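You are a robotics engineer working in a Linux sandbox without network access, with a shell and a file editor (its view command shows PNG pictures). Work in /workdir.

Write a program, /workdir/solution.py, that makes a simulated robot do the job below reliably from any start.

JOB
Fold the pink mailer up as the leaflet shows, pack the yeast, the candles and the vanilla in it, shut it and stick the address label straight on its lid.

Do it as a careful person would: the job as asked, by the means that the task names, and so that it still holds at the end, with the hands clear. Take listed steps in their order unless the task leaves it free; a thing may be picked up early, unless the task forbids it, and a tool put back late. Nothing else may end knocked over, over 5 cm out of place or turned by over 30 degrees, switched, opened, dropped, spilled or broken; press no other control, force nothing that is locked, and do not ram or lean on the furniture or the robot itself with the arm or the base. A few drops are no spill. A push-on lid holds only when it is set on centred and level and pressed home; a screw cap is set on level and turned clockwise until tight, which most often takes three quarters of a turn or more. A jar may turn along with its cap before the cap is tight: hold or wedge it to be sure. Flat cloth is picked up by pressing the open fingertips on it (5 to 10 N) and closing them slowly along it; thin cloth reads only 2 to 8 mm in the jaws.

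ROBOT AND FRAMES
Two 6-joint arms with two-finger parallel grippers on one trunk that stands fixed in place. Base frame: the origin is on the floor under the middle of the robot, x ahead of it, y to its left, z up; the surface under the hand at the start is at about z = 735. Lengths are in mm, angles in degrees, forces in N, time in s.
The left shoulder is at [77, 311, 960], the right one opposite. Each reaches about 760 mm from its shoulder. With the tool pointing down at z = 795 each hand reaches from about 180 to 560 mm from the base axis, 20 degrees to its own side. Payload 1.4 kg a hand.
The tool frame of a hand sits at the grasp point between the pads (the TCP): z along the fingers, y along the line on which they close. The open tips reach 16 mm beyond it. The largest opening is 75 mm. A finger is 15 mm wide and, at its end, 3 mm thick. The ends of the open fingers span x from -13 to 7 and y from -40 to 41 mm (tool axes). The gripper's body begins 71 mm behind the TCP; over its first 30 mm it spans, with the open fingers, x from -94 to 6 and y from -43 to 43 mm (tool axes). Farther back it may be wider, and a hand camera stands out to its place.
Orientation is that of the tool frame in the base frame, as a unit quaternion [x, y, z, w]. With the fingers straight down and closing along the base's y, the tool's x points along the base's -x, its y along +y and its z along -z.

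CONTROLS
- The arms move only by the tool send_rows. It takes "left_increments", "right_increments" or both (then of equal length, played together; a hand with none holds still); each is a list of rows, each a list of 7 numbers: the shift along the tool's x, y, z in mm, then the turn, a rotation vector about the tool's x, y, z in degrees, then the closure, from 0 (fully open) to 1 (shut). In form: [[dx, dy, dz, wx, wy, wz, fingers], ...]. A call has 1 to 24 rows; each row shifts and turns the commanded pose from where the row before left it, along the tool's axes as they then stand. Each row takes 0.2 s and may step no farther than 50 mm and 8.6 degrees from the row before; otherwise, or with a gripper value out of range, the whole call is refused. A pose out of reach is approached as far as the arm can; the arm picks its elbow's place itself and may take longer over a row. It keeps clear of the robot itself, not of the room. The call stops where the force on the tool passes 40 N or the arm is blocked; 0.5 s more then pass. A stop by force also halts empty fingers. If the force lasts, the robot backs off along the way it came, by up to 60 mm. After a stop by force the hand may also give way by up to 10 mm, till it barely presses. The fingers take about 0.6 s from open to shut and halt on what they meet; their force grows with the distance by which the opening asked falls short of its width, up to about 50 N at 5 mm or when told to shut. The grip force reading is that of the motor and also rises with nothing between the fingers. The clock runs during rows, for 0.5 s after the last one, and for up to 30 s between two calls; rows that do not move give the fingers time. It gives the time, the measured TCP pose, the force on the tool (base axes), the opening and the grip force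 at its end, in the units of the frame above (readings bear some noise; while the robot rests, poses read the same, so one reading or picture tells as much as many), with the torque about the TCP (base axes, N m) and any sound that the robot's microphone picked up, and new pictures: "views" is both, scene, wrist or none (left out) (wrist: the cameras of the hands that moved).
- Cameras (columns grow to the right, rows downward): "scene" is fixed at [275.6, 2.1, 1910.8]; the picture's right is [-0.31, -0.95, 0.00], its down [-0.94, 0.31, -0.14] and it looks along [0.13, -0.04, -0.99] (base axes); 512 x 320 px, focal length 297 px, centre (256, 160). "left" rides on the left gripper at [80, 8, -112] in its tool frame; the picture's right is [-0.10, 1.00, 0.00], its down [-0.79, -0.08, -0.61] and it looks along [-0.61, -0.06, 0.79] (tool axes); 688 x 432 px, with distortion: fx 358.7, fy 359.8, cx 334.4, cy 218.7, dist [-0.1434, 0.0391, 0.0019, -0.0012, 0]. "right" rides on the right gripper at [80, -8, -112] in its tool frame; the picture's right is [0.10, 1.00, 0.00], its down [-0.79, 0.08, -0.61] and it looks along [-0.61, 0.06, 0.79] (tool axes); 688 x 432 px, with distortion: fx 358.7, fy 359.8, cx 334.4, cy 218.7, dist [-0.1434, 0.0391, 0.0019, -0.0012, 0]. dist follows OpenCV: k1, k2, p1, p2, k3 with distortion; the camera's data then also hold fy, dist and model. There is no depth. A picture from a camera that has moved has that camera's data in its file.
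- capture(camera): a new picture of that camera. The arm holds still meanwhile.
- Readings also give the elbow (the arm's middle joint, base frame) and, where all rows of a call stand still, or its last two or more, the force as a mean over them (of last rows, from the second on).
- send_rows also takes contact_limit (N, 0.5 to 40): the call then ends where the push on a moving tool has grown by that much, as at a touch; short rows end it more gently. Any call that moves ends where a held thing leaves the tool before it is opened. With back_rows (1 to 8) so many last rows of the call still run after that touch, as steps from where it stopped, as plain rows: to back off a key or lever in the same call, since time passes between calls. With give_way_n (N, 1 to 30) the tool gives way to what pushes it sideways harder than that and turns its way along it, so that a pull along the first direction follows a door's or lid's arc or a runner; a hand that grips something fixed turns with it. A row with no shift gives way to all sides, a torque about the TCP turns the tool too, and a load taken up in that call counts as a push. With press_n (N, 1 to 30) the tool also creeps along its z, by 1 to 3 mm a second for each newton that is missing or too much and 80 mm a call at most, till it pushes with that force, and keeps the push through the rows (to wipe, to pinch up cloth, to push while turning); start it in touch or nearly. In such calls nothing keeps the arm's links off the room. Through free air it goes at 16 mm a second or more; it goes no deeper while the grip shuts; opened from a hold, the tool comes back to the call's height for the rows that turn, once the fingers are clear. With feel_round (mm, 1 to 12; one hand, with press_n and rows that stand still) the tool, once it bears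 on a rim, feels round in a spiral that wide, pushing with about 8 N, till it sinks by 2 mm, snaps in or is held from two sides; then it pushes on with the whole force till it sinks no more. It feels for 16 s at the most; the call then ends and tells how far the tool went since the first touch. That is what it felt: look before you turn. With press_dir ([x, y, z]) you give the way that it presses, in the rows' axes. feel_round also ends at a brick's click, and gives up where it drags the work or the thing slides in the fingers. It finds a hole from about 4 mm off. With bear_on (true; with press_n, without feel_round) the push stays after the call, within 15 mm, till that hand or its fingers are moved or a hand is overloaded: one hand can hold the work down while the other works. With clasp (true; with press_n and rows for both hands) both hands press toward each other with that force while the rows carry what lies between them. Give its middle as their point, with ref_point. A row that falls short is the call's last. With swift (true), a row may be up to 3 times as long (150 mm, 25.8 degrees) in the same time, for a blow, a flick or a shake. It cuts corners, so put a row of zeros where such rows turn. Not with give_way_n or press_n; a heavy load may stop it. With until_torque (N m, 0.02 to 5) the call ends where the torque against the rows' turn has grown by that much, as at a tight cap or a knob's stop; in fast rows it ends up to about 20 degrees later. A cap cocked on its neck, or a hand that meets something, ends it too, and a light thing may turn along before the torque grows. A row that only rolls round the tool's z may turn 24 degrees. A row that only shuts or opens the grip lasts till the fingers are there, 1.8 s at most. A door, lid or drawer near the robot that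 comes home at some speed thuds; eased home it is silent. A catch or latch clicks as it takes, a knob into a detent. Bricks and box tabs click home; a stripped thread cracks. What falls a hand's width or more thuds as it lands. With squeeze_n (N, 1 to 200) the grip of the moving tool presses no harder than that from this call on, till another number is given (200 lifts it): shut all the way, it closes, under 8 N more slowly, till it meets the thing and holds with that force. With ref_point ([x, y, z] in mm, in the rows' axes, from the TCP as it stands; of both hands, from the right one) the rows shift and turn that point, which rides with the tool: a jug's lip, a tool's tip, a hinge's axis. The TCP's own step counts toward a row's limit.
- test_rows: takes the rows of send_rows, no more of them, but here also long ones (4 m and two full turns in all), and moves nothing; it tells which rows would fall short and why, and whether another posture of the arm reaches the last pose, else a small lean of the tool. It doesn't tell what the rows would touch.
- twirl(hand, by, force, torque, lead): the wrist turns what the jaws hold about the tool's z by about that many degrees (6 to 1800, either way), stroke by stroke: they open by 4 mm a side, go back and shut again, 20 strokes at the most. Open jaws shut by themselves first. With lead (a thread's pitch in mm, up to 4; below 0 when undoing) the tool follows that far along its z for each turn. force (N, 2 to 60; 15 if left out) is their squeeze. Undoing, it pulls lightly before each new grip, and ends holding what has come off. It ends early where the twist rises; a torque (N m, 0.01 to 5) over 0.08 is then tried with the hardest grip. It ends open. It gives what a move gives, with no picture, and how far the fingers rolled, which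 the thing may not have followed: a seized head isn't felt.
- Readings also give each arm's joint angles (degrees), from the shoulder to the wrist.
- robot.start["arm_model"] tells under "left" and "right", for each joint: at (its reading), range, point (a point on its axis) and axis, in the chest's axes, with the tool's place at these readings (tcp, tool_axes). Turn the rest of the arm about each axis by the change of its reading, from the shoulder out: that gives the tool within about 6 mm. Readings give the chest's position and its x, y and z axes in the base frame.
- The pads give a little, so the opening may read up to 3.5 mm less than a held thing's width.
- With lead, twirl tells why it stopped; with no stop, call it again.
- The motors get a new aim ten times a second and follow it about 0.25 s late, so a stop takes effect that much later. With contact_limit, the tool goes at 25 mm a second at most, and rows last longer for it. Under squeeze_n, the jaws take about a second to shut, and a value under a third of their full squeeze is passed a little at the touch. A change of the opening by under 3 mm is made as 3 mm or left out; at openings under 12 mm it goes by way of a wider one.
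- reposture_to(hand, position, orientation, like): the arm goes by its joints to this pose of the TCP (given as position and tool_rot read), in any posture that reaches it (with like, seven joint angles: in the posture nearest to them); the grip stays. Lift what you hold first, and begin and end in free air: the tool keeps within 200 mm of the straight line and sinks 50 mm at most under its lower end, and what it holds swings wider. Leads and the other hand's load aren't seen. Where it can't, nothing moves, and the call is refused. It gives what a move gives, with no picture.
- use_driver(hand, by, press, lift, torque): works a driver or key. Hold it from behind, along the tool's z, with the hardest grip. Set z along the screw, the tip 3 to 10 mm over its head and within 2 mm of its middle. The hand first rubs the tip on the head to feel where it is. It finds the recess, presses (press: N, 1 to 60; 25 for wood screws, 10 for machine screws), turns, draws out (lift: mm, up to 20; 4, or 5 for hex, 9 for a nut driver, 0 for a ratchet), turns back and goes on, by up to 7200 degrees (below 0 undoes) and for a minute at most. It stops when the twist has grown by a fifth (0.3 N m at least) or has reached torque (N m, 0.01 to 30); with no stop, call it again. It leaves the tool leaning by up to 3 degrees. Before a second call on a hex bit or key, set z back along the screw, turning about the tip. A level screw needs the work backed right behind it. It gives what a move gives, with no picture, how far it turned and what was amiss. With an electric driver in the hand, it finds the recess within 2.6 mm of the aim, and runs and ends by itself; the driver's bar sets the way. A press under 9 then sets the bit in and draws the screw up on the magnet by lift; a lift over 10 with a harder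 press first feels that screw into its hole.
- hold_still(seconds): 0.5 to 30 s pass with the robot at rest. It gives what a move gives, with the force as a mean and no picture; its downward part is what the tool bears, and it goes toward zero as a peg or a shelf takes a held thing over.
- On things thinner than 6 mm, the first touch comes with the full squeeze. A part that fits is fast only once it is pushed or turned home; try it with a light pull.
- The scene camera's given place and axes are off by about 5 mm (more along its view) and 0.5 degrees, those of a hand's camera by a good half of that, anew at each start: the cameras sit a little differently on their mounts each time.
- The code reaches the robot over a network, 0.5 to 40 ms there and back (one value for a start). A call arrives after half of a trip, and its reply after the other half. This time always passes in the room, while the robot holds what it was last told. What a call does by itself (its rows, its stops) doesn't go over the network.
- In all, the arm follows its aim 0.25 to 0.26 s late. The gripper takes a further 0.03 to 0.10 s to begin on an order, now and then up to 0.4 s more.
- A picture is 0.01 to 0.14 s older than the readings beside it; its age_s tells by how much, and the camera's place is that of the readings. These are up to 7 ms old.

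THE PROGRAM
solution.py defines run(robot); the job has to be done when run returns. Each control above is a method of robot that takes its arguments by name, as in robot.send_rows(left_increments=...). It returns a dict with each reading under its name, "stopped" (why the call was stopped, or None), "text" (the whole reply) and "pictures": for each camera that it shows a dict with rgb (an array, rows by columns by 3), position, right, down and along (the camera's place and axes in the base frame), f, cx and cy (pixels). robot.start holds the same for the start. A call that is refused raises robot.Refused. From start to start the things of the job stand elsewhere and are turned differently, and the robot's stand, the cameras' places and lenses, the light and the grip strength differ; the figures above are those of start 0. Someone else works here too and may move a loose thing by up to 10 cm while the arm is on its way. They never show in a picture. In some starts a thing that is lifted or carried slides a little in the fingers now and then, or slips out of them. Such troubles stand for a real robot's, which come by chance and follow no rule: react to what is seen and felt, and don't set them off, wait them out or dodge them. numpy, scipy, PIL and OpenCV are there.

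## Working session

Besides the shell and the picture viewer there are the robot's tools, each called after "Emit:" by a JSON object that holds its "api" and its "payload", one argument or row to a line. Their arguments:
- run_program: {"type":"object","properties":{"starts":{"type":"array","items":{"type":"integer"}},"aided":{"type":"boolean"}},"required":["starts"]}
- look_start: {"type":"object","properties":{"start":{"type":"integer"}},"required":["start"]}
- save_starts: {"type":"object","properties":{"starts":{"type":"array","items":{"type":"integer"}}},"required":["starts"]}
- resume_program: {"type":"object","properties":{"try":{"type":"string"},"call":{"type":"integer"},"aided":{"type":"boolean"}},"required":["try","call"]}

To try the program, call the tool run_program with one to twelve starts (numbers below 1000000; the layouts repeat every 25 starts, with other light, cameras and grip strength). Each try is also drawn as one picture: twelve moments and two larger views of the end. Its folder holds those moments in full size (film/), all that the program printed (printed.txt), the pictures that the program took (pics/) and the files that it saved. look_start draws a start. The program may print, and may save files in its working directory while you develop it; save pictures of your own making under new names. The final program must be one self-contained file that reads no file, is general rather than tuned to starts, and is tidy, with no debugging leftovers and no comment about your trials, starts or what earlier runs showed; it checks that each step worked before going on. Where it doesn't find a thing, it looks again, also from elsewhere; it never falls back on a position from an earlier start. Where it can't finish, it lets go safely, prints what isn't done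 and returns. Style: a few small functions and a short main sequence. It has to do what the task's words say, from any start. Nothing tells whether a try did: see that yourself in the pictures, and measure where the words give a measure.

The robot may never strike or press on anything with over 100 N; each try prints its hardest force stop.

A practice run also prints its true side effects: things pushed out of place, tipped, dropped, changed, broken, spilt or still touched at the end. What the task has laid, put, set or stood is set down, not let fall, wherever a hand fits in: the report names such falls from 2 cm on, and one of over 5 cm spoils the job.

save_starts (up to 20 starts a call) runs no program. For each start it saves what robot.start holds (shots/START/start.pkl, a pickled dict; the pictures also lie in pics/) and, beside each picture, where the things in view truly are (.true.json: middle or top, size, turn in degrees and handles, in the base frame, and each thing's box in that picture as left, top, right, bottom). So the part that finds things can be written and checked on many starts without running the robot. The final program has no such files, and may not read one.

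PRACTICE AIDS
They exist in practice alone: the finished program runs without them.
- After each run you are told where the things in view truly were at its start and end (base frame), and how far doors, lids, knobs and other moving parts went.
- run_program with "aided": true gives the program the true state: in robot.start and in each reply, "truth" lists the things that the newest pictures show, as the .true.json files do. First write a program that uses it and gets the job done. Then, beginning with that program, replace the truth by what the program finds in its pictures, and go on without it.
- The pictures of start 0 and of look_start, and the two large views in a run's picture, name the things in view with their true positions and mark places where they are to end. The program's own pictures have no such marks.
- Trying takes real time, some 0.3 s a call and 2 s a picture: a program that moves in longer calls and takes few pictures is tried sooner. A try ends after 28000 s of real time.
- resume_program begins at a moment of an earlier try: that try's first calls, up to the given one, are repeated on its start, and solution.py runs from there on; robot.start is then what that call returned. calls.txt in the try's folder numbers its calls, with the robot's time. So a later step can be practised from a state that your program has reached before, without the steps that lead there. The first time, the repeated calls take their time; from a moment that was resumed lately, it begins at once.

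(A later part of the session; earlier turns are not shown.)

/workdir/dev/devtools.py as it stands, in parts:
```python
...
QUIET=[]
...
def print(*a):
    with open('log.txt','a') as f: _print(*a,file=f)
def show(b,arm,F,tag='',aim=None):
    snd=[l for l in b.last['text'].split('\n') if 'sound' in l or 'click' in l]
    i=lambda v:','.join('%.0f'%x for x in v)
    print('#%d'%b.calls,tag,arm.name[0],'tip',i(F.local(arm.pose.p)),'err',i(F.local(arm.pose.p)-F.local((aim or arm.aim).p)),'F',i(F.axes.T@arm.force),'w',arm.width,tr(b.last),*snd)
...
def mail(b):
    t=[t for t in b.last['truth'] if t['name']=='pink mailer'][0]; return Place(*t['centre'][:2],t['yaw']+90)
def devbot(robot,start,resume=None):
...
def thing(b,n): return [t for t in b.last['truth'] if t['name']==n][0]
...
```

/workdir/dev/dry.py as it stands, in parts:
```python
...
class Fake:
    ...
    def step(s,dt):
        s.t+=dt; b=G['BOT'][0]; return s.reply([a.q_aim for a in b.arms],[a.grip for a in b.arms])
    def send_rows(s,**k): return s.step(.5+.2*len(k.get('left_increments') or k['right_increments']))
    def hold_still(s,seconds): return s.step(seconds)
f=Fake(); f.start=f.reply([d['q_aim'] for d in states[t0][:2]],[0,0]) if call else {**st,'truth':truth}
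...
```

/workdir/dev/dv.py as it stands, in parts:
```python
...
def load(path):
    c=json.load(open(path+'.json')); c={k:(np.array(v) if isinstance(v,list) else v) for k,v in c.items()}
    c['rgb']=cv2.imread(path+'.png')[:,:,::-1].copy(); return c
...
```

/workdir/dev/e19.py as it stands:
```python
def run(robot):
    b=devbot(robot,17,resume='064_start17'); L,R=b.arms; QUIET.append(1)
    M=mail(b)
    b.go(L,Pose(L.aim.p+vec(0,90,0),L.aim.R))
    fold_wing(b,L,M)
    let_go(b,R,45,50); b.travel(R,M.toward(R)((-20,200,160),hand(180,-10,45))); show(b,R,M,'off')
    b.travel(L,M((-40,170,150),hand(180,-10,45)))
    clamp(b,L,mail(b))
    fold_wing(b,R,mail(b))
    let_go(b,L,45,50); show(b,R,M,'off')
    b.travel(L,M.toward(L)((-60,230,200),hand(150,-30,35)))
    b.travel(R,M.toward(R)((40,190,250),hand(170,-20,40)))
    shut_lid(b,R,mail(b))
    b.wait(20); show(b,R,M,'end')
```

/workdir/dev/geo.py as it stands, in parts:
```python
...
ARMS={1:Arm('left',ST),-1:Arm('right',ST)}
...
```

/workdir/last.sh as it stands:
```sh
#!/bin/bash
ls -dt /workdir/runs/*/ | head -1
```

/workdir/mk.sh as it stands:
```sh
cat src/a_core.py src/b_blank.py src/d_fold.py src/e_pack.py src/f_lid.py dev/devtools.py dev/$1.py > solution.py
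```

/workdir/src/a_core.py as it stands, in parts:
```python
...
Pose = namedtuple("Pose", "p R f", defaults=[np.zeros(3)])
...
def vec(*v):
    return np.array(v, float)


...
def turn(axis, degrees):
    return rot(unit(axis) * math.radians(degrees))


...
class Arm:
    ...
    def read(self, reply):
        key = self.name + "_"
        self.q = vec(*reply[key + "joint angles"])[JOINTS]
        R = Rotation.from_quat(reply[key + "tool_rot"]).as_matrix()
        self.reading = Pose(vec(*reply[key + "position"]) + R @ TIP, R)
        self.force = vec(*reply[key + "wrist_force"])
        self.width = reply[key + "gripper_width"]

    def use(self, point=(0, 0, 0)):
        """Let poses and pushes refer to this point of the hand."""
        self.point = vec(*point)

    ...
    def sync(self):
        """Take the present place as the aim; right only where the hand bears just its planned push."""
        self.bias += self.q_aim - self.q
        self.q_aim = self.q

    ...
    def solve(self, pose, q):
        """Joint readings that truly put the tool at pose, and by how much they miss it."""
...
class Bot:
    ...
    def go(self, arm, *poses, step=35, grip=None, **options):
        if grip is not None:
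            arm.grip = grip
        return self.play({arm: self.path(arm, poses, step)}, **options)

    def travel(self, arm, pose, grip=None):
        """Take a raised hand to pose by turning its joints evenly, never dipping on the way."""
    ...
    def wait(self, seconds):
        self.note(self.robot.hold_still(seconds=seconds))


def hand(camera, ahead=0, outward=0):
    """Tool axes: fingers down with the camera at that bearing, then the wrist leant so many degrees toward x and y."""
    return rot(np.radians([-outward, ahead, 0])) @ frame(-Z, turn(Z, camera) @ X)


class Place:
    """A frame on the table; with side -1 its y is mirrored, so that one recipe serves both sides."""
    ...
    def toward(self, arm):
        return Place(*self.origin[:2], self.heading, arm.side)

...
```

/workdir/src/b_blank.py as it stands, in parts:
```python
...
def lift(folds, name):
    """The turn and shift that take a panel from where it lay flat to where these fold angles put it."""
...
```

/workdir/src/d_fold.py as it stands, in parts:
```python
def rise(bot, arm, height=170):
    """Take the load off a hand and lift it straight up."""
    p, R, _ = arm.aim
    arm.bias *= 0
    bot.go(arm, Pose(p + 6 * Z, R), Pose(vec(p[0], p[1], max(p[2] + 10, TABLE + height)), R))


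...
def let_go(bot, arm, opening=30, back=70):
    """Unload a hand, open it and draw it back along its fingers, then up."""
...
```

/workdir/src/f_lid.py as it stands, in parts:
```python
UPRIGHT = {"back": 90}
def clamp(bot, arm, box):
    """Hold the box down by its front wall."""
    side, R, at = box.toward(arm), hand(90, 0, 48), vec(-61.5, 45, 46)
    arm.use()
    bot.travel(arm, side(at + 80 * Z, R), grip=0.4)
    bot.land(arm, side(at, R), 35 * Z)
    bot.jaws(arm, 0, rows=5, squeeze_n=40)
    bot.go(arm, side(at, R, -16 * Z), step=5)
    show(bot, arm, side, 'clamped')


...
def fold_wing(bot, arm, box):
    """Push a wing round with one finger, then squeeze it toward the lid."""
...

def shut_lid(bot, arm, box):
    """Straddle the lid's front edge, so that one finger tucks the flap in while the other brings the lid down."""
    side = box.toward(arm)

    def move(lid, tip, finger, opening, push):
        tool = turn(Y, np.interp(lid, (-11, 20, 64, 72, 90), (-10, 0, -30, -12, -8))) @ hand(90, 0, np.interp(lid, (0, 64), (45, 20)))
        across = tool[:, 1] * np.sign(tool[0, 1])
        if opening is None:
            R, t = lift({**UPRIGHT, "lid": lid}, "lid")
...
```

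View /workdir/runs/068_start17/film.png

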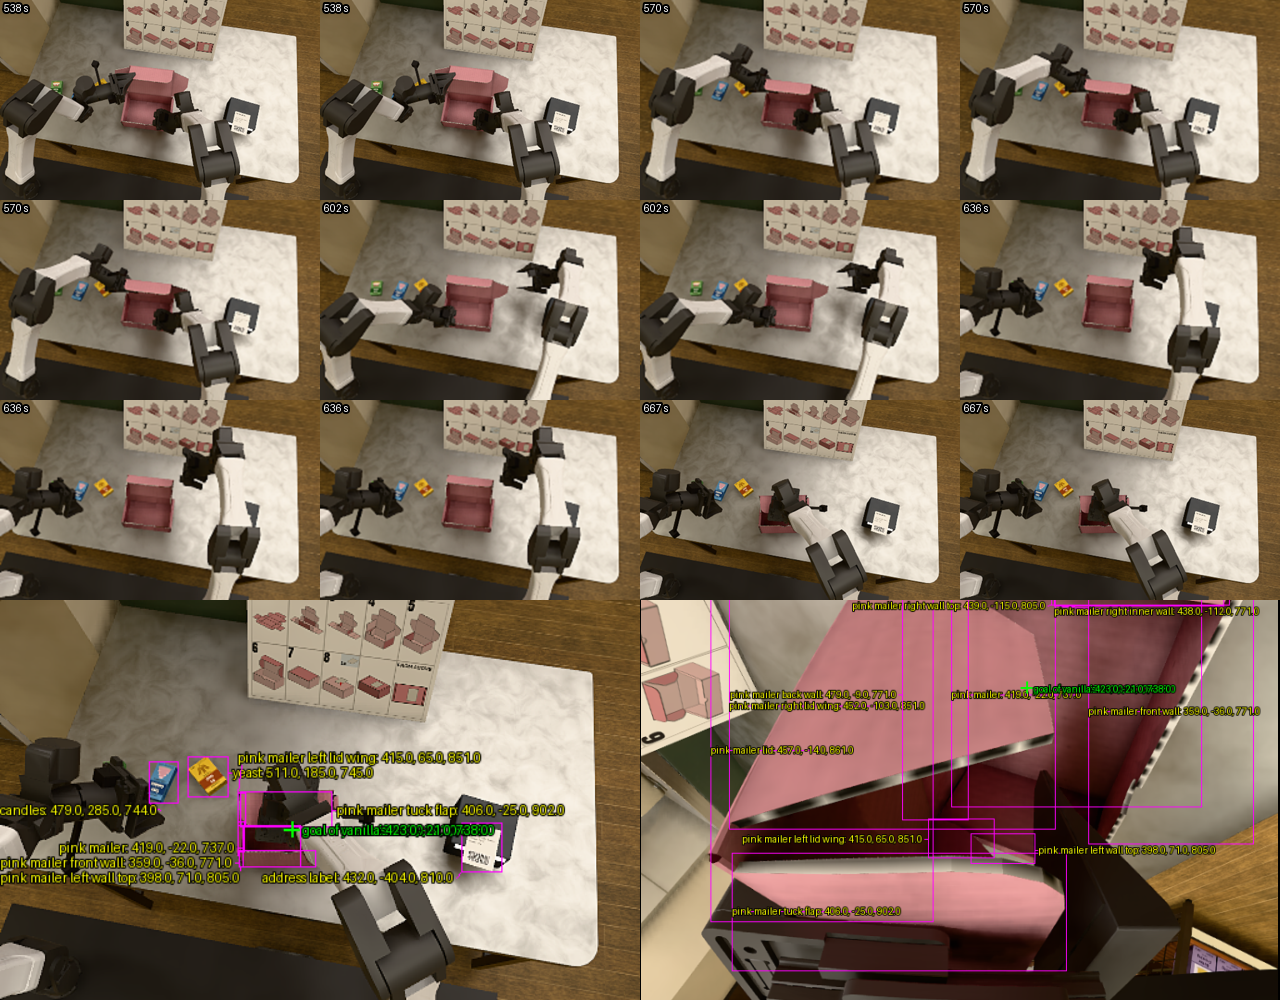

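```bash
cd /workdir && python3 - <<'E'
s=open('src/f_lid.py').read()
i=s.index('def shut_lid')
s=s[:i]+'''def shut_lid(bot, arm, holder, box):
    """Straddle the lid's front edge, so that one finger tucks the flap in while the other brings the lid down."""
    side = box.toward(arm)

    def move(lid, tip, finger, opening, push):
        tool = turn(Y, np.interp(lid, (-8, 20, 64, 72, 90), (-4, 0, -28, -12, -8))) @ hand(90, 0, np.interp(lid, (0, 64), (45, 36)))
        across = tool[:, 1] * np.sign(tool[0, 1])
        if opening is None:
            R, t = lift({**UPRIGHT, "lid": lid}, "lid")
            opening = (t - tip) @ R[:, 2] / (across @ R[:, 2])
        return side(tip - finger * across * opening / 2, tool, push), 1 - opening / 75

    def on_flap(lid, flap, opening=None):
        R, t = lift({**UPRIGHT, "lid": lid, "flap": flap}, "flap")
        push = (flap - 60) / 12 * R[:, 2] + (opening is None) * 1.5 * turn(Y, -lid) @ -X
        return move(lid, R @ vec(288, 25, 0) + t, -1, opening, push)

    def on_lid(lid, opening, push):
        R, t = lift({**UPRIGHT, "lid": lid}, "lid")
        return move(lid, R @ vec(208, 25, 0) + t, 1, opening, push * R[:, 2])

    def follow(*steps):
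        for pose, grip in steps:
            bot.go(arm, pose, step=6, grip=grip, squeeze_n=15)
            show(bot, arm, side, 'w %.0f' % (75 - 75 * grip), pose)
            arm.sync()

    arm.use((4, 0, 0))
    (p, R, _), grip = on_flap(-8, 60, 62)
    bot.travel(arm, Pose(p + side.axes @ vec(0, 110, 25), R), grip)
    bot.go(arm, Pose(p + 25 * Z, R))
    arm.sync()
    follow(on_flap(-8, 60, 62), on_flap(-6, 88, 62), on_flap(-4, 112, 56))
    follow(*[on_flap(lid, 114) for lid in (-2, 10, 22, 34, 45, 55, 64)])
    let_go(bot, holder, 16, 70)
    show(bot, arm, side, 'holder off')
    follow(on_lid(70, 62, 3), on_lid(78, 75, 4), on_lid(86, 75, 5))
    for push in (8, 16):
        bot.go(arm, on_lid(92, 75, push)[0], step=4)
        show(bot, arm, side, 'push %d' % push)
    bot.wait(5)
    rise(bot, arm)
    show(bot, arm, side, 'left')
'''
s=s.replace("vec(-61.5, 45, 46)","vec(-61.5, 62, 46)")
open('src/f_lid.py','w').write(s)
open('dev/e19.py','w').write('''def run(robot):
    b=devbot(robot,17,resume='068_start17'); L,R=b.arms; QUIET.append(1)
    clamp(b,L,mail(b))
    fold_wing(b,R,mail(b))
    shut_lid(b,R,L,mail(b))
    b.wait(20); show(b,R,mail(b),'end')
''')
E
sh mk.sh e19; sed -n 8,16p runs/068_start17/log.txt | cut -c1-100; python3 dev/dry.py 068_start17 320
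```

```text
#309 wing 115 l tip 63,70,127 err 4,2,1 F -2,2,1 w 62.5 M424,-33,736 y3 t0 flap=66 lid=-13 wL=109
#310 wing 135 l tip 70,57,125 err 3,2,-0 F -3,1,2 w 62.5 M424,-33,736 y3 t0 flap=66 lid=-14 wL=128
#312 pinched l tip 59,41,114 err -4,1,-4 F -1,2,0 w 13.9 M424,-33,737 y3 t0 flap=66 lid=-5 wL=166
#314 wing left l tip 57,160,138 err -1,-2,-8 F 2,-1,-1 w 61.7 M424,-33,737 y3 t0 wL=92
#319 off r tip -22,-202,157 err -2,-2,-3 F -2,1,-1 w 44.5 M424,-34,736 y3 t0 flap=66 lid=-14 wL=92
#326 clamped l tip -64,43,47 err -2,-2,1 F 0,0,18 w 2.7 M423,-35,737 y3 t0 lid=-14 wL=92
#328 wing -22 r tip 119,123,119 err 0,1,-4 F -1,-1,0 w 62.5 M423,-35,737 y3 t0 lid=-13 wL=92
#329 wing 0 r tip 103,126,124 err -0,-1,-1 F 2,2,-1 w 62.5 M423,-35,737 y3 t1 lid=-8 wL=92 wR=8
#330 wing 25 r tip 81,122,125 err -4,-2,-2 F 5,2,-2 w 62.5 M423,-35,738 y3 t2 wL=92 wR=18
dry ok, t=671 calls 362
```

Emit:
{"api": "resume_program", "payload": {
  "try": "068_start17",
  "call": 321,
  "aided": true
}}

```text
start 17: the program ran to its end; ended at 696 s after 45 calls; force stops 0; side effects: none; picture: runs/069_start17/film.png
truly, at the start (base frame, mm): pink mailer middle [386.0, -38.0, 736.0], turned -91.0 degrees; yeast middle [507.0, 184.0, 745.0], turned 140.0 degrees; pink mailer inside top [390.0, -38.0, 738.0], turned -91.0 degrees; candles middle [479.0, 285.0, 744.0], turned 82.0 degrees; vanilla middle [474.0, 392.0, 744.0], turned 102.0 degrees; address label middle [432.0, -404.0, 810.0], turned -98.0 degrees; pink mailer left inner wall middle [389.0, 170.0, 736.0], turned to 0.0 degrees (shut 90.0, open 0.0); pink mailer left wall top middle [388.0, 133.0, 736.0], turned to 0.0 degrees (shut 90.0, open 0.0); pink mailer left outer wall middle [388.0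, 95.0, 736.0], turned to 0.0 degrees (shut 90.0, open 0.0); pink mailer left front ear middle [293.0, 86.0, 736.0], turned to -0.0 degrees (shut 90.0, open 0.0); pink mailer left back ear middle [482.0, 83.0, 736.0], turned to 0.0 degrees (shut 90.0, open 0.0); label feeder middle [472.0, -409.0, 772.0], turned -98.0 degrees; pink mailer left lid wing middle [578.0, 72.0, 736.0], turned to 0.0 degrees (shut 90.0, open 0.0); pink mailer front wall middle [290.0, -37.0, 736.0], turned to 0.0 degrees (shut 90.0, open 0.0); pink mailer back wall middle [482.0, -40.0, 736.0], turned to -0.0 degrees (shut 90.0, open 0.0); pink mailer right inner wall middle [383.0, -246.0, 736.0], turned to 0.0 degrees (shut 90.0, open 0.0)
truly, at the end (base frame, mm): pink mailer middle [415.0, -27.0, 736.0], turned -98.0 degrees; yeast middle [511.0, 185.0, 745.0], turned 140.0 degrees; pink mailer inside top [419.0, -28.0, 738.0], turned -98.0 degrees; candles middle [479.0, 285.0, 744.0], turned 82.0 degrees; vanilla middle [474.0, 392.0, 744.0], turned 102.0 degrees; address label middle [432.0, -404.0, 810.0], turned -98.0 degrees; pink mailer lid middle [416.0, -27.0, 804.0], turned to 90.1 degrees (shut 90.0, open 0.0); pink mailer right wall top middle [402.0, -122.0, 805.0], turned to 90.8 degrees (shut 90.0, open 0.0); pink mailer left wall top middle [428.0, 67.0, 806.0], turned to 90.2 degrees (shut 90.0, open 0.0); pink mailer tuck flap middle [357.0, -19.0, 772.0], turned to 89.6 degrees (shut 90.0, open 0.0); pink mailer front wall middle [354.0, -19.0, 771.0], turned to 89.2 degrees (shut 90.0, open 0.0); pink mailer right lid wing middle [404.0, -112.0, 778.0], turned to 94.2 degrees (shut 90.0, open 0.0); pink mailer left lid wing middle [428.0, 59.0, 778.0], turned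 to 89.2 degrees (shut 90.0, open 0.0); pink mailer right inner wall middle [403.0, -118.0, 771.0], turned to 88.6 degrees (shut 90.0, open 0.0); pink mailer right outer wall middle [402.0, -125.0, 771.0], turned to 89.6 degrees (shut 90.0, open 0.0); pink mailer left inner wall middle [428.0, 63.0, 771.0], turned to 89.2 degrees (shut 90.0, open 0.0)
truly, parts that move: pink mailer left inner wall turns from 90 (shut) to 0 (open) degrees: 0 at the start, 0 to 89.2 on the way, 89.2 at the end; pink mailer left wall top turns from 90 (shut) to 0 (open) degrees: 0 at the start, 0 to 91.1 on the way, 90.2 at the end; pink mailer left outer wall turns from 90 (shut) to 0 (open) degrees: 0 at the start, 0 to 89.6 on the way, 89.6 at the end; pink mailer left front ear turns from 90 (shut) to 0 (open) degrees: -0 at the start, -0 to -0 on the way, -0 at the end; pink mailer left back ear turns from 90 (shut) to 0 (open) degrees: 0 at the start, 0 to 89.6 on the way, 89.5 at the end; pink mailer left lid wing turns from 90 (shut) to 0 (open) degrees: 0 at the start, -1.3 to 166.5 on the way, 89.2 at the end; pink mailer front wall turns from 90 (shut) to 0 (open) degrees: 0 at the start, 0 to 91.1 on the way, 89.2 at the end; pink mailer back wall turns from 90 (shut) to 0 (open) degrees: -0 at the start, -0 to 91.1 on the way, 91.1 at the end
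```

```bash
cd /workdir && cat $(./last.sh)/log.txt | tail -24 | cut -c1-150
```

```text
#333 wing 95 r tip 58,83,131 err 1,0,4 F -4,2,0 w 62.5 M423,-28,737 y3 t0 flap=66 lid=-11 wR=93
#334 wing 115 r tip 59,69,124 err -0,1,-2 F -4,1,-0 w 62.6 M423,-28,737 y3 t0 flap=66 lid=-13 wR=110
#335 wing 135 r tip 72,56,124 err 5,1,-0 F -4,1,1 w 62.6 M423,-28,737 y3 t0 flap=66 lid=-16 wR=129
#337 pinched r tip 59,42,114 err -4,2,-4 F 1,0,-2 w 14.6 M423,-28,737 y3 t0 flap=66 lid=-6 wR=166
#339 wing left r tip 57,163,143 err -2,1,-3 F -5,-2,0 w 62.3 M423,-28,737 y3 t0 wL=92 wR=95
#343 w 62 r tip 78,28,214 err 0,3,-1 F 3,-0,1 w 62.3 M423,-28,737 y3 t0 flap=70 lid=-9 wL=92 wR=95
#344 w 62 r tip 60,28,191 err -5,3,-5 F -1,1,2 w 62.1 M423,-28,737 y3 t0 flap=96 lid=-2 wL=92 wR=95
#345 w 56 r tip 60,28,178 err 1,3,-1 F 3,0,2 w 56.2 M423,-28,736 y3 t0 flap=117 lid=-10 wL=92 wR=95
#346 w 39 r tip 46,26,171 err -1,1,-4 F -1,0,2 w 41.9 M423,-28,736 y3 t0 flap=122 lid=-2 wL=92 wR=95
#347 w 39 r tip 35,26,169 err 8,1,3 F 2,0,2 w 39.1 M423,-28,736 y3 t0 flap=121 lid=4 wL=92 wR=95
#348 w 41 r tip 17,25,158 err 8,0,6 F 1,0,3 w 40.7 M423,-28,736 y3 t0 flap=122 lid=13 wL=92 wR=95
#349 w 43 r tip 11,25,151 err 16,-0,12 F 3,0,4 w 41.0 M423,-28,736 y3 t0 flap=127 lid=17 wL=92 wR=95
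#350 w 44 r tip 11,23,143 err 27,-2,21 F 3,2,5 w 44.8 M423,-28,737 y3 t0 flap=134 lid=17 wL=92 wR=95
#351 w 46 r tip 13,25,139 err 36,0,31 F 10,2,6 w 45.4 M422,-29,737 y2 t0 flap=143 lid=18 wL=92 wR=95
#352 w 48 r tip 15,26,131 err 41,1,38 F 9,6,14 w 48.1 M421,-29,736 y2 t0 flap=150 lid=18 wL=92 wR=95
   TEXT stopped in row 3 (right hand): the held thing left the tool; the commanded pose is now the measured one
#357 holder off r tip -59,7,84 err -74,-19,-47 F 1,-2,6 w 47.5 M390,-16,736 y-9 t0 flap=133 lid=64 wL=89 wR=94
#358 w 62 r tip -136,17,69 err -96,-8,-21 F 5,2,15 w 62.8 M329,-15,736 y-8 t0 flap=91 lid=91 wL=89 wR=94
#359 w 75 r tip -133,18,71 err -82,-7,-10 F -9,-0,24 w 74.0 M329,-15,736 y-8 t0 flap=91 lid=92 wL=89 wR=94
#360 w 75 r tip -23,45,60 err 30,20,-12 F -5,-1,13 w 74.9 M440,-42,736 y-7 t0 flap=90 lid=92 wL=89 wR=94
#361 push 8 r tip -31,42,63 err 22,17,-2 F 2,-0,7 w 75.1 M438,-42,736 y-7 t0 flap=91 lid=91 wL=89 wR=94
#362 push 16 r tip -30,42,62 err 23,17,-2 F -2,0,20 w 75.1 M438,-42,736 y-7 t0 flap=91 lid=91 wL=89 wR=94
#364 left r tip -65,26,164 err -12,1,-6 F 1,-1,-1 w 74.9 M415,-27,736 y-8 t0 flap=90 lid=90 wL=89 wR=94
#365 end r tip -51,-38,164 err -12,-3,-6 F -1,0,0 w 74.9 M415,-27,736 y-8 t0 flap=90 lid=90 wL=89 wR=94
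```

```bash
cd /workdir
python3 - <<'E'
s=open('src/f_lid.py').read()
s=s.replace("def shut_lid(bot, arm, holder, box):","def shut_lid(bot, arm, box):")
s=s.replace("""        push = (flap - 60) / 12 * R[:, 2] + (opening is None) * 1.5 * turn(Y, -lid) @ -X
""","""        push = (flap - 60) / 14 * R[:, 2] if opening else vec(np.interp(lid, (-2, 10, 45), (0, -1.5, 0)), 0, np.interp(lid, (20, 64), (-4, -2.5)))
""")
s=s.replace("""    let_go(bot, holder, 16, 70)
    show(bot, arm, side, 'holder off')
""","")
s=s.replace("vec(-61.5, 62, 46)","vec(-61.5, 45, 46)")
s=s.replace("on_flap(-4, 112, 56))","on_flap(-4, 108, 56))").replace("on_flap(lid, 114) for","on_flap(lid, 110) for")
open('src/f_lid.py','w').write(s)
open('dev/e19.py','w').write('''def run(robot):
    b=devbot(robot,17,resume='069_start17'); L,R=b.arms; QUIET.append(1)
    M=mail(b)
    let_go(b,L,45,50); b.travel(L,M.toward(L)((-60,250,200),hand(150,-30,35)))
    shut_lid(b,R,mail(b))
    b.wait(20); show(b,R,mail(b),'end')
''')
E
sh mk.sh e19; python3 dev/dry.py 069_start17 339
```

```text
dry ok, t=681 calls 365
```

Emit:
{"api": "resume_program", "payload": {
  "try": "069_start17",
  "call": 340,
  "aided": true
}}

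```text
start 17: the program ran to its end; ended at 686 s after 26 calls; force stops 0; side effects: none; picture: runs/070_start17/film.png
truly, at the start (base frame, mm): pink mailer middle [386.0, -38.0, 736.0], turned -91.0 degrees; yeast middle [507.0, 184.0, 745.0], turned 140.0 degrees; pink mailer inside top [390.0, -38.0, 738.0], turned -91.0 degrees; candles middle [479.0, 285.0, 744.0], turned 82.0 degrees; vanilla middle [474.0, 392.0, 744.0], turned 102.0 degrees; address label middle [432.0, -404.0, 810.0], turned -98.0 degrees; pink mailer left inner wall middle [389.0, 170.0, 736.0], turned to 0.0 degrees (shut 90.0, open 0.0); pink mailer left wall top middle [388.0, 133.0, 736.0], turned to 0.0 degrees (shut 90.0, open 0.0); pink mailer left outer wall middle [388.0, 95.0, 736.0], turned to 0.0 degrees (shut 90.0, open 0.0); pink mailer left front ear middle [293.0, 86.0, 736.0], turned to -0.0 degrees (shut 90.0, open 0.0); pink mailer left back ear middle [482.0, 83.0, 736.0], turned to 0.0 degrees (shut 90.0, open 0.0); label feeder middle [472.0, -409.0, 772.0], turned -98.0 degrees; pink mailer left lid wing middle [578.0, 72.0, 736.0], turned to 0.0 degrees (shut 90.0, open 0.0); pink mailer front wall middle [290.0, -37.0, 736.0], turned to 0.0 degrees (shut 90.0, open 0.0); pink mailer back wall middle [482.0, -40.0, 736.0], turned to -0.0 degrees (shut 90.0, open 0.0); pink mailer right inner wall middle [383.0, -246.0, 736.0], turned to 0.0 degrees (shut 90.0, open 0.0)
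truly, at the end (base frame, mm): pink mailer middle [417.0, -27.0, 736.0], turned -89.0 degrees; yeast middle [511.0, 185.0, 745.0], turned 140.0 degrees; pink mailer inside top [421.0, -26.0, 738.0], turned -89.0 degrees; candles middle [479.0, 285.0, 744.0], turned 82.0 degrees; vanilla middle [474.0, 392.0, 744.0], turned 102.0 degrees; address label middle [432.0, -404.0, 810.0], turned -98.0 degrees; pink mailer lid middle [418.0, -27.0, 803.0], turned to 91.5 degrees (shut 90.0, open 0.0); pink mailer front wall middle [356.0, -28.0, 771.0], turned to 89.4 degrees (shut 90.0, open 0.0); pink mailer tuck flap middle [359.0, -28.0, 770.0], turned to 88.1 degrees (shut 90.0, open 0.0); pink mailer left wall top middle [415.0, 69.0, 805.0], turned to 90.8 degrees (shut 90.0, open 0.0); pink mailer back wall middle [478.0, -25.0, 771.0], turned to 90.7 degrees (shut 90.0, open 0.0); pink mailer left lid wing middle [417.0, 60.0, 777.0], turned to 91.7 degrees (shut 90.0, open 0.0); pink mailer left inner wall middle [415.0, 65.0, 771.0], turned to 88.6 degrees (shut 90.0, open 0.0); pink mailer left outer wall middle [415.0, 72.0, 771.0], turned to 89.6 degrees (shut 90.0, open 0.0); label feeder middle [472.0, -409.0, 772.0], turned -98.0 degrees
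truly, parts that move: pink mailer left inner wall turns from 90 (shut) to 0 (open) degrees: 0 at the start, 0 to 88.6 on the way, 88.6 at the end; pink mailer left wall top turns from 90 (shut) to 0 (open) degrees: 0 at the start, 0 to 91 on the way, 90.8 at the end; pink mailer left outer wall turns from 90 (shut) to 0 (open) degrees: 0 at the start, 0 to 89.6 on the way, 89.6 at the end; pink mailer left front ear turns from 90 (shut) to 0 (open) degrees: -0 at the start, -0 to -0 on the way, -0 at the end; pink mailer left back ear turns from 90 (shut) to 0 (open) degrees: 0 at the start, 0 to 89.6 on the way, 89.6 at the end; pink mailer left lid wing turns from 90 (shut) to 0 (open) degrees: 0 at the start, 0 to 91.8 on the way, 91.7 at the end; pink mailer front wall turns from 90 (shut) to 0 (open) degrees: 0 at the start, 0 to 91.1 on the way, 89.4 at the end; pink mailer back wall turns from 90 (shut) to 0 (open) degrees: -0 at the start, -0 to 91.1 on the way, 90.7 at the end
```

```bash
cd /workdir && cat $(./last.sh)/log.txt | tail -24 | cut -c1-150
```

```text
resume 619.8 619.8
#348 w 62 r tip 80,27,214 err 2,2,-1 F 5,-1,2 w 62.1 M420,-25,736 y2 t0 flap=69 lid=-9 wL=92 wR=95
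#349 w 62 r tip 60,27,194 err -5,2,-2 F 3,0,3 w 62.1 M419,-25,736 y2 t0 flap=93 lid=-2 wL=92 wR=95
#350 w 56 r tip 60,27,181 err 1,2,0 F -1,-1,2 w 56.2 M420,-25,738 y2 t1 flap=113 lid=-9 wL=92 wR=95
#351 w 40 r tip 43,26,171 err -4,1,-7 F 4,-0,3 w 42.1 M420,-25,736 y2 t0 flap=121 wL=92 wR=95
#352 w 40 r tip 21,26,168 err -5,1,-0 F 4,-0,4 w 39.2 M420,-25,736 y2 t0 flap=112 lid=12 wL=92 wR=95
#353 w 42 r tip 11,26,158 err 3,1,3 F 2,0,3 w 42.7 M420,-25,736 y2 t0 flap=115 lid=18 wL=92 wR=95
#354 w 44 r tip -3,26,144 err 4,1,4 F 1,1,3 w 42.7 M420,-25,736 y2 t0 flap=118 lid=29 wL=92 wR=95
#355 w 45 r tip -15,24,127 err 3,-1,3 F -0,0,4 w 44.3 M419,-24,736 y2 t0 flap=119 lid=41 wL=92 wR=95
#356 w 47 r tip -26,23,110 err -2,-2,1 F 1,1,3 w 46.1 M419,-24,736 y2 t0 flap=115 lid=54 wL=92 wR=95
#357 w 49 r tip -32,25,93 err -3,-0,-1 F -0,0,5 w 49.3 M422,-23,736 y2 t0 flap=106 lid=66 wL=92 wR=95
#358 w 62 r tip -37,25,90 err 4,-0,-0 F -1,0,2 w 62.5 M423,-23,736 y2 t0 flap=104 lid=69 wL=92 wR=95
#359 w 75 r tip -52,29,76 err -1,4,-5 F -1,1,3 w 74.5 M417,-27,736 y1 t0 flap=96 lid=82 wL=92 wR=95
#360 w 75 r tip -54,28,69 err -1,3,-2 F -3,1,2 w 74.5 M417,-27,736 y1 t0 flap=92 lid=88 wL=92 wR=95
#361 push 8 r tip -52,28,66 err 1,3,2 F -3,2,8 w 74.3 M417,-27,736 y1 t0 flap=88 lid=92 wL=92 wR=95
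#362 push 16 r tip -51,28,67 err 3,3,3 F -3,1,16 w 74.3 M417,-27,736 y1 t0 flap=88 lid=92 wL=92 wR=95
#364 left r tip -53,28,165 err 0,3,-5 F 0,0,-2 w 74.5 M417,-27,736 y1 t0 flap=88 lid=92 wL=92 wR=95
#365 end r tip -49,-27,165 err 0,-3,-5 F -0,1,-1 w 74.5 M417,-27,736 y1 t0 flap=88 lid=92 wL=92 wR=95
```

```bash
cd /workdir
sed -i 's/follow(\*\[on_flap(lid, 110) for lid in (-2, 10, 22, 34, 45, 55, 64)\])/follow(*[on_flap(lid, np.interp(lid, (22, 55), (110, 120))) for lid in (-2, 10, 22, 34, 45, 55, 64)])/' src/f_lid.py; ls pics tmp shots/17 shots/17/pics; python3 - <<'E'
import json
for t in json.load(open('/workdir/shots/17/pics/000_scene.true.json')):
    if 'label' in t['name'] or 'inside' in t['name']: print(t)
E
```

```text
pics:

shots/17:
pics
start.pkl

shots/17/pics:
000_left.json
000_left.png
000_left.true.json
000_right.json
000_right.png
000_right.true.json
000_scene.json
000_scene.png
000_scene.true.json

tmp:
005_start1.fit
005_start17.fit
a.png
all.png
avg.npy
b.png
d_fold_try.py
dry
g1.py
g2.py
handview.py
old_pinch_flap.py
outline.py
r1.py
r2.py
r3.py
r4.py
r5.py
ref.npy
s0.png
sc0.png
sc1.png
slot.py
slot2.py
t.py
t1.py
tab.py
tips.py
tips2.py
top.pyTraceback (most recent call last):
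  File "<stdin>", line 3, in <module>
TypeError: string indices must be integers, not 'str'
```

View /workdir/runs/070_start17/film.png

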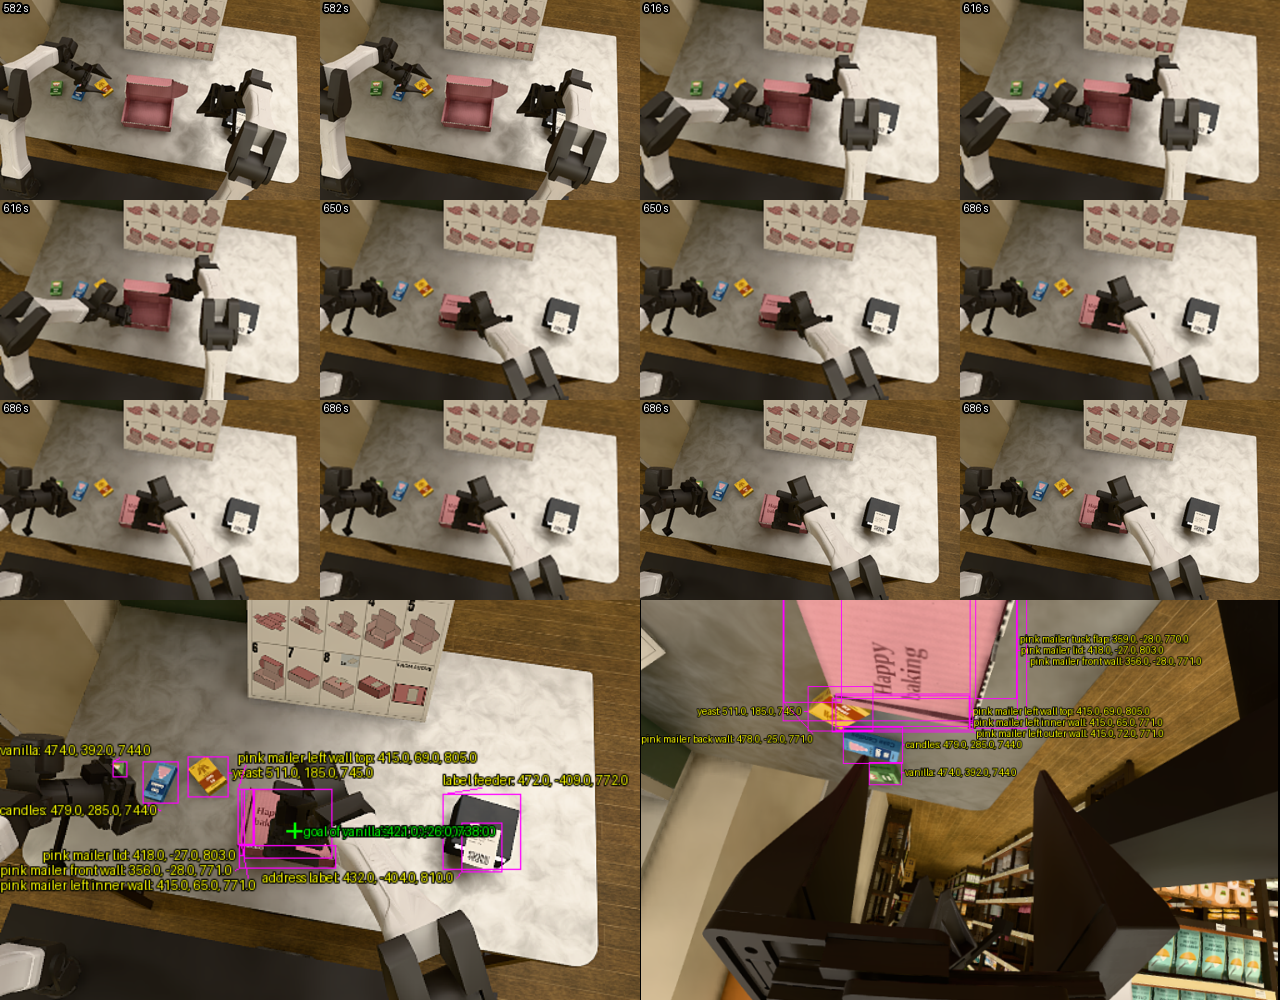

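```bash
cd /workdir && python3 - <<'E'
import json
d=json.load(open('/workdir/shots/17/pics/000_scene.true.json'))
print(list(d)); 
for t in d['things'] if 'things' in d else list(d.values())[-1]:
    if 'label' in t['name'] or 'inside' in t['name']: print(t)
E
cat > dev/e20.py <<'E'
def run(robot):
    b=devbot(robot,17,resume='070_start17'); L,R=b.arms; QUIET.append(1)
    M=mail(b); R.use()
    b.travel(R,Pose(vec(400,-40,880),hand(180,-15,-15)),grip=0); robot.capture(camera='right')
    b.travel(R,Pose(vec(600,-60,900),hand(180,-50,0))); robot.capture(camera='right')
    b.travel(R,Pose(vec(440,-400,880),hand(180,-15,0))); robot.capture(camera='right')
    b.travel(R,Pose(vec(400,-300,850),hand(90,-15,45))); robot.capture(camera='right')
    print(thing(b,'address label'))
E
sh mk.sh e20; python3 - <<'E'
s=open('/workdir/dev/dry.py').read()
if 'def capture' not in s:
    s=s.replace("    def hold_still","    def capture(s,camera): return s.step(0.1)\n    def hold_still"); open('/workdir/dev/dry.py','w').write(s)
E
python3 dev/dry.py 070_start17 365
```

```text
['time_s', 'things']
{'name': 'pink mailer inside', 'top': [390.0, -38.0, 738.0], 'size': [152.0, 96.0], 'yaw': -91.0}
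{'name': 'address label', 'centre': [432.0, -404.0, 810.0], 'size': [60.0, 85.0, 0.0], 'yaw': -98.0, 'tilt': 0, 'foot_top_z': [809.0, 811.0], 'box': [369, 178, 400, 217]}
{'name': 'label feeder', 'centre': [472.0, -409.0, 772.0], 'size': [120.0, 118.0, 75.0], 'yaw': -98.0, 'tilt': 0, 'foot_top_z': [735.0, 810.0], 'box': [354, 155, 416, 215]}
dry ok, t=698 calls 369
```

Emit:
{"api": "resume_program", "payload": {
  "try": "070_start17",
  "call": 366,
  "aided": true
}}

```text
start 17: the program ran to its end; ended at 699 s after 8 calls; force stops 0; side effects: none; picture: runs/071_start17/film.png
truly, at the start (base frame, mm): pink mailer middle [386.0, -38.0, 736.0], turned -91.0 degrees; yeast middle [507.0, 184.0, 745.0], turned 140.0 degrees; pink mailer inside top [390.0, -38.0, 738.0], turned -91.0 degrees; candles middle [479.0, 285.0, 744.0], turned 82.0 degrees; vanilla middle [474.0, 392.0, 744.0], turned 102.0 degrees; address label middle [432.0, -404.0, 810.0], turned -98.0 degrees; pink mailer left inner wall middle [389.0, 170.0, 736.0], turned to 0.0 degrees (shut 90.0, open 0.0); pink mailer left wall top middle [388.0, 133.0, 736.0], turned to 0.0 degrees (shut 90.0, open 0.0); pink mailer left outer wall middle [388.0, 95.0, 736.0], turned to 0.0 degrees (shut 90.0, open 0.0); pink mailer left front ear middle [293.0, 86.0, 736.0], turned to -0.0 degrees (shut 90.0, open 0.0); pink mailer left back ear middle [482.0, 83.0, 736.0], turned to 0.0 degrees (shut 90.0, open 0.0); label feeder middle [472.0, -409.0, 772.0], turned -98.0 degrees; pink mailer left lid wing middle [578.0, 72.0, 736.0], turned to 0.0 degrees (shut 90.0, open 0.0); pink mailer front wall middle [290.0, -37.0, 736.0], turned to 0.0 degrees (shut 90.0, open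 0.0); pink mailer back wall middle [482.0, -40.0, 736.0], turned to -0.0 degrees (shut 90.0, open 0.0); pink mailer right inner wall middle [383.0, -246.0, 736.0], turned to 0.0 degrees (shut 90.0, open 0.0)
truly, at the end (base frame, mm): pink mailer middle [417.0, -27.0, 736.0], turned -89.0 degrees; yeast middle [511.0, 185.0, 745.0], turned 140.0 degrees; candles middle [479.0, 285.0, 744.0], turned 82.0 degrees; vanilla middle [474.0, 392.0, 744.0], turned 102.0 degrees; address label middle [432.0, -404.0, 810.0], turned -98.0 degrees; label feeder middle [472.0, -409.0, 772.0], turned -98.0 degrees; pink mailer right wall top middle [420.0, -122.0, 805.0], turned to 91.5 degrees (shut 90.0, open 0.0); pink mailer right outer wall middle [420.0, -125.0, 771.0], turned to 89.6 degrees (shut 90.0, open 0.0); pink mailer right lid wing middle [421.0, -111.0, 777.0], turned to 94.6 degrees (shut 90.0, open 0.0); pink mailer left wall top middle [415.0, 69.0, 805.0], turned to 90.8 degrees (shut 90.0, open 0.0); pink mailer left outer wall middle [415.0, 72.0, 771.0], turned to 89.6 degrees (shut 90.0, open 0.0); pink mailer left lid wing middle [417.0, 60.0, 777.0], turned to 91.7 degrees (shut 90.0, open 0.0); pink mailer left inner wall middle [415.0, 65.0, 771.0], turned to 88.6 degrees (shut 90.0, open 0.0); pink mailer lid middle [418.0, -27.0, 803.0], turned to 91.5 degrees (shut 90.0, open 0.0); pink mailer tuck flap middle [359.0, -28.0, 770.0], turned to 88.1 degrees (shut 90.0, open 0.0); pink mailer front wall middle [356.0, -28.0, 771.0], turned to 89.4 degrees (shut 90.0, open 0.0)
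truly, parts that move: pink mailer left inner wall turns from 90 (shut) to 0 (open) degrees: 0 at the start, 0 to 88.6 on the way, 88.6 at the end; pink mailer left wall top turns from 90 (shut) to 0 (open) degrees: 0 at the start, 0 to 90.8 on the way, 90.8 at the end; pink mailer left outer wall turns from 90 (shut) to 0 (open) degrees: 0 at the start, 0 to 89.6 on the way, 89.6 at the end; pink mailer left front ear turns from 90 (shut) to 0 (open) degrees: -0 at the start, -0 to -0 on the way, -0 at the end; pink mailer left back ear turns from 90 (shut) to 0 (open) degrees: 0 at the start, 0 to 0 on the way, 0 at the end; pink mailer left lid wing turns from 90 (shut) to 0 (open) degrees: 0 at the start, 0 to 91.8 on the way, 91.7 at the end; pink mailer front wall turns from 90 (shut) to 0 (open) degrees: 0 at the start, 0 to 90.7 on the way, 89.4 at the end; pink mailer back wall turns from 90 (shut) to 0 (open) degrees: -0 at the start, -0 to 91.1 on the way, 90.7 at the end
```

```bash
cd /workdir && d=$(./last.sh); ls $d/pics | grep png; python3 - <<E
import glob,cv2,numpy as np
f=sorted(glob.glob('$d/pics/*right.png'))[-4:]
I=[cv2.imread(x) for x in f]
cv2.imwrite('tmp/a.png',np.vstack([np.hstack(I[:2]),np.hstack(I[2:])]))
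E
```

```text
435_right.png
437_right.png
439_right.png
441_right.png
```

View /workdir/tmp/a.png

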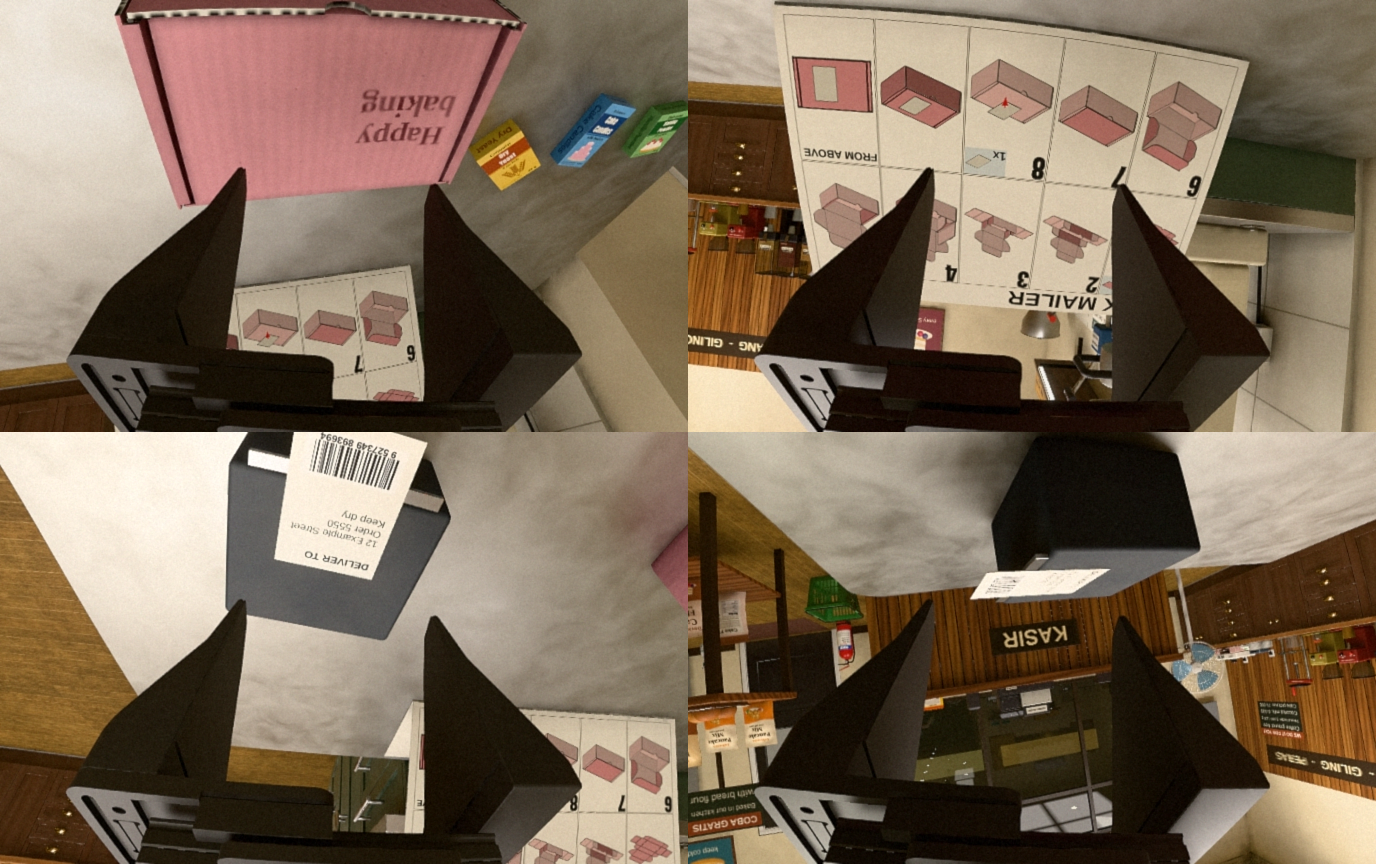

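```bash
cd /workdir && cat > tmp/t.py <<'E'
exec(open('/workdir/dev/geo.py').read())
import json
def things(n):
    T={}
    for c in('scene','left','right'):
        for t in json.load(open('/workdir/shots/%d/pics/000_%s.true.json'%(n,c)))['things']: T[t['name']]=t
    return T
arm=ARMS[-1]
def best(pose):
    b=-999
    for seed in(vec(-20,20,85,70,90,0),vec(-20,20,85,20,90,90),vec(-20,20,85,20,90,-90),arm.HOME*vec(-1,1,1,1,1,1)):
        q,m=arm.solve(pose,seed); b=max(b,np.minimum(q-arm.limits[:,0],arm.limits[:,1]-q).min() if m<1 else -m)
    return int(b)
for n in range(25):
    T=things(n); l=T.get('address label')
    if not l: print(n,'?'); continue
    P=Place(*l['centre'][:2],l['yaw']+90)
    print(n,l['centre'][:2],l['yaw']+90,[[best(P((-26,0,75),hand(c,p,0))) for p in(-35,-45,-55,-65)] for c in(90,270)])
for b in((385,-70),(385,15),(425,-70),(425,15)):
    P=Place(*b,0); print(b,[[best(P((-26,-20,75),hand(c,p,0))) for p in(-35,-45,-55,-65)] for c in(90,270)])
E
python3 tmp/t.py
```

```text
0 [385.0, -446.0] -35.0 [[19, 9, -5, -94], [26, 17, 10, -2]]
1 [490.0, -453.0] 10.0 [[61, 53, 47, 41], [-14, -9, 3, 7]]
2 [524.0, -518.0] -24.0 [[34, 34, 33, 24], [32, 31, 31, 23]]
3 [472.0, -430.0] 21.0 [[59, 50, 41, 32], [-57, -55, -46, -27]]
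4 [614.0, -447.0] 17.0 [[60, 56, 50, 44], [-19, -13, -1, 7]]
5 [566.0, -453.0] -10.0 [[40, 39, 38, 29], [25, 26, 26, 25]]
6 [539.0, -505.0] -5.0 [[53, 51, 48, 37], [13, 14, 16, 18]]
7 [447.0, -478.0] -4.0 [[47, 39, 32, 27], [10, 11, 12, 8]]
8 [552.0, -428.0] -12.0 [[36, 35, 34, 24], [30, 30, 30, 22]]
9 [469.0, -546.0] 21.0 [[52, 45, 35, 25], [-118, -119, -115, -100]]
10 [385.0, -492.0] -28.0 [[27, 17, 10, -33], [25, 16, 8, -58]]
11 [536.0, -382.0] -7.0 [[37, 36, 35, 20], [30, 30, 30, 17]]
12 [318.0, -480.0] -14.0 [[23, 16, 10, 6], [9, -15, -85, -133]]
13 [526.0, -568.0] -4.0 [[61, 59, 54, 47], [4, 5, 8, 12]]
14 [408.0, -504.0] 18.0 [[55, 45, 35, 25], [-110, -114, -113, -103]]
15 [518.0, -521.0] 2.0 [[63, 58, 51, 45], [-4, 3, 6, 10]]
16 [447.0, -411.0] -36.0 [[11, 11, 13, -2], [41, 33, 26, 22]]
17 [432.0, -404.0] -8.0 [[31, 22, 15, 4], [26, 17, 9, -55]]
18 [466.0, -380.0] 10.0 [[45, 36, 30, 25], [9, 10, 12, 6]]
19 [608.0, -491.0] 22.0 [[47, 51, 43, 35], [-60, -54, -40, -18]]
20 [473.0, -581.0] -2.0 [[63, 55, 47, 41], [-24, -18, -7, 5]]
21 [392.0, -428.0] 22.0 [[48, 43, 35, 25], [-91, -96, -97, -88]]
22 [448.0, -524.0] -22.0 [[43, 36, 29, 17], [25, 25, 23, 9]]
23 [566.0, -504.0] 20.0 [[54, 50, 42, 34], [-65, -60, -47, -25]]
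24 [464.0, -554.0] 37.0 [[29, 31, 31, 22], [-200, -213, -218, -198]]
(385, -70) [[-34, -33, -25, -8], [47, 40, 35, 31]]
(385, 15) [[-75, -73, -65, -46], [57, 48, 39, 30]]
(425, -70) [[-17, -14, -5, 6], [53, 45, 39, 35]]
(425, 15) [[-56, -53, -42, -22], [59, 50, 42, 33]]
```

```bash
cd /workdir && cat >> tmp/t.py <<'E'
E
python3 - <<'E'
s=open('/workdir/tmp/t.py').read()
s=s[:s.index('for n in range(25)')]+'''
for b in((385,-70),(385,15),(425,-70),(425,15),(450,-100),(480,-70),(480,15),(450,-150)):
    print(b,[(h,[best(Place(*b,h)((-26,-20,75),hand(90,p,0))) for p in(-40,-50,-60)]) for h in(0,15,30,45)])
'''
open('/workdir/tmp/t2.py','w').write(s)
E
python3 tmp/t2.py
```

```text
(385, -70) [(0, [-34, -30, -18]), (15, [14, 13, 8]), (30, [25, 16, 10]), (45, [32, 24, 18])]
(385, 15) [(0, [-75, -70, -58]), (15, [3, 4, 7]), (30, [21, 21, 21]), (45, [38, 31, 25])]
(425, -70) [(0, [-16, -10, 3]), (15, [17, 18, 15]), (30, [34, 25, 19]), (45, [42, 34, 28])]
(425, 15) [(0, [-55, -48, -33]), (15, [7, 8, 11]), (30, [24, 25, 25]), (45, [40, 39, 33])]
(450, -100) [(0, [5, 6, 9]), (15, [23, 23, 18]), (30, [38, 29, 23]), (45, [47, 39, 33])]
(480, -70) [(0, [3, 5, 8]), (15, [21, 22, 23]), (30, [37, 36, 31]), (45, [53, 48, 41])]
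(480, 15) [(0, [-34, -25, -10]), (15, [11, 13, 15]), (30, [28, 28, 28]), (45, [43, 42, 39])]
(450, -150) [(0, [13, 14, 12]), (15, [29, 20, 15]), (30, [36, 28, 22]), (45, [47, 40, 34])]
```

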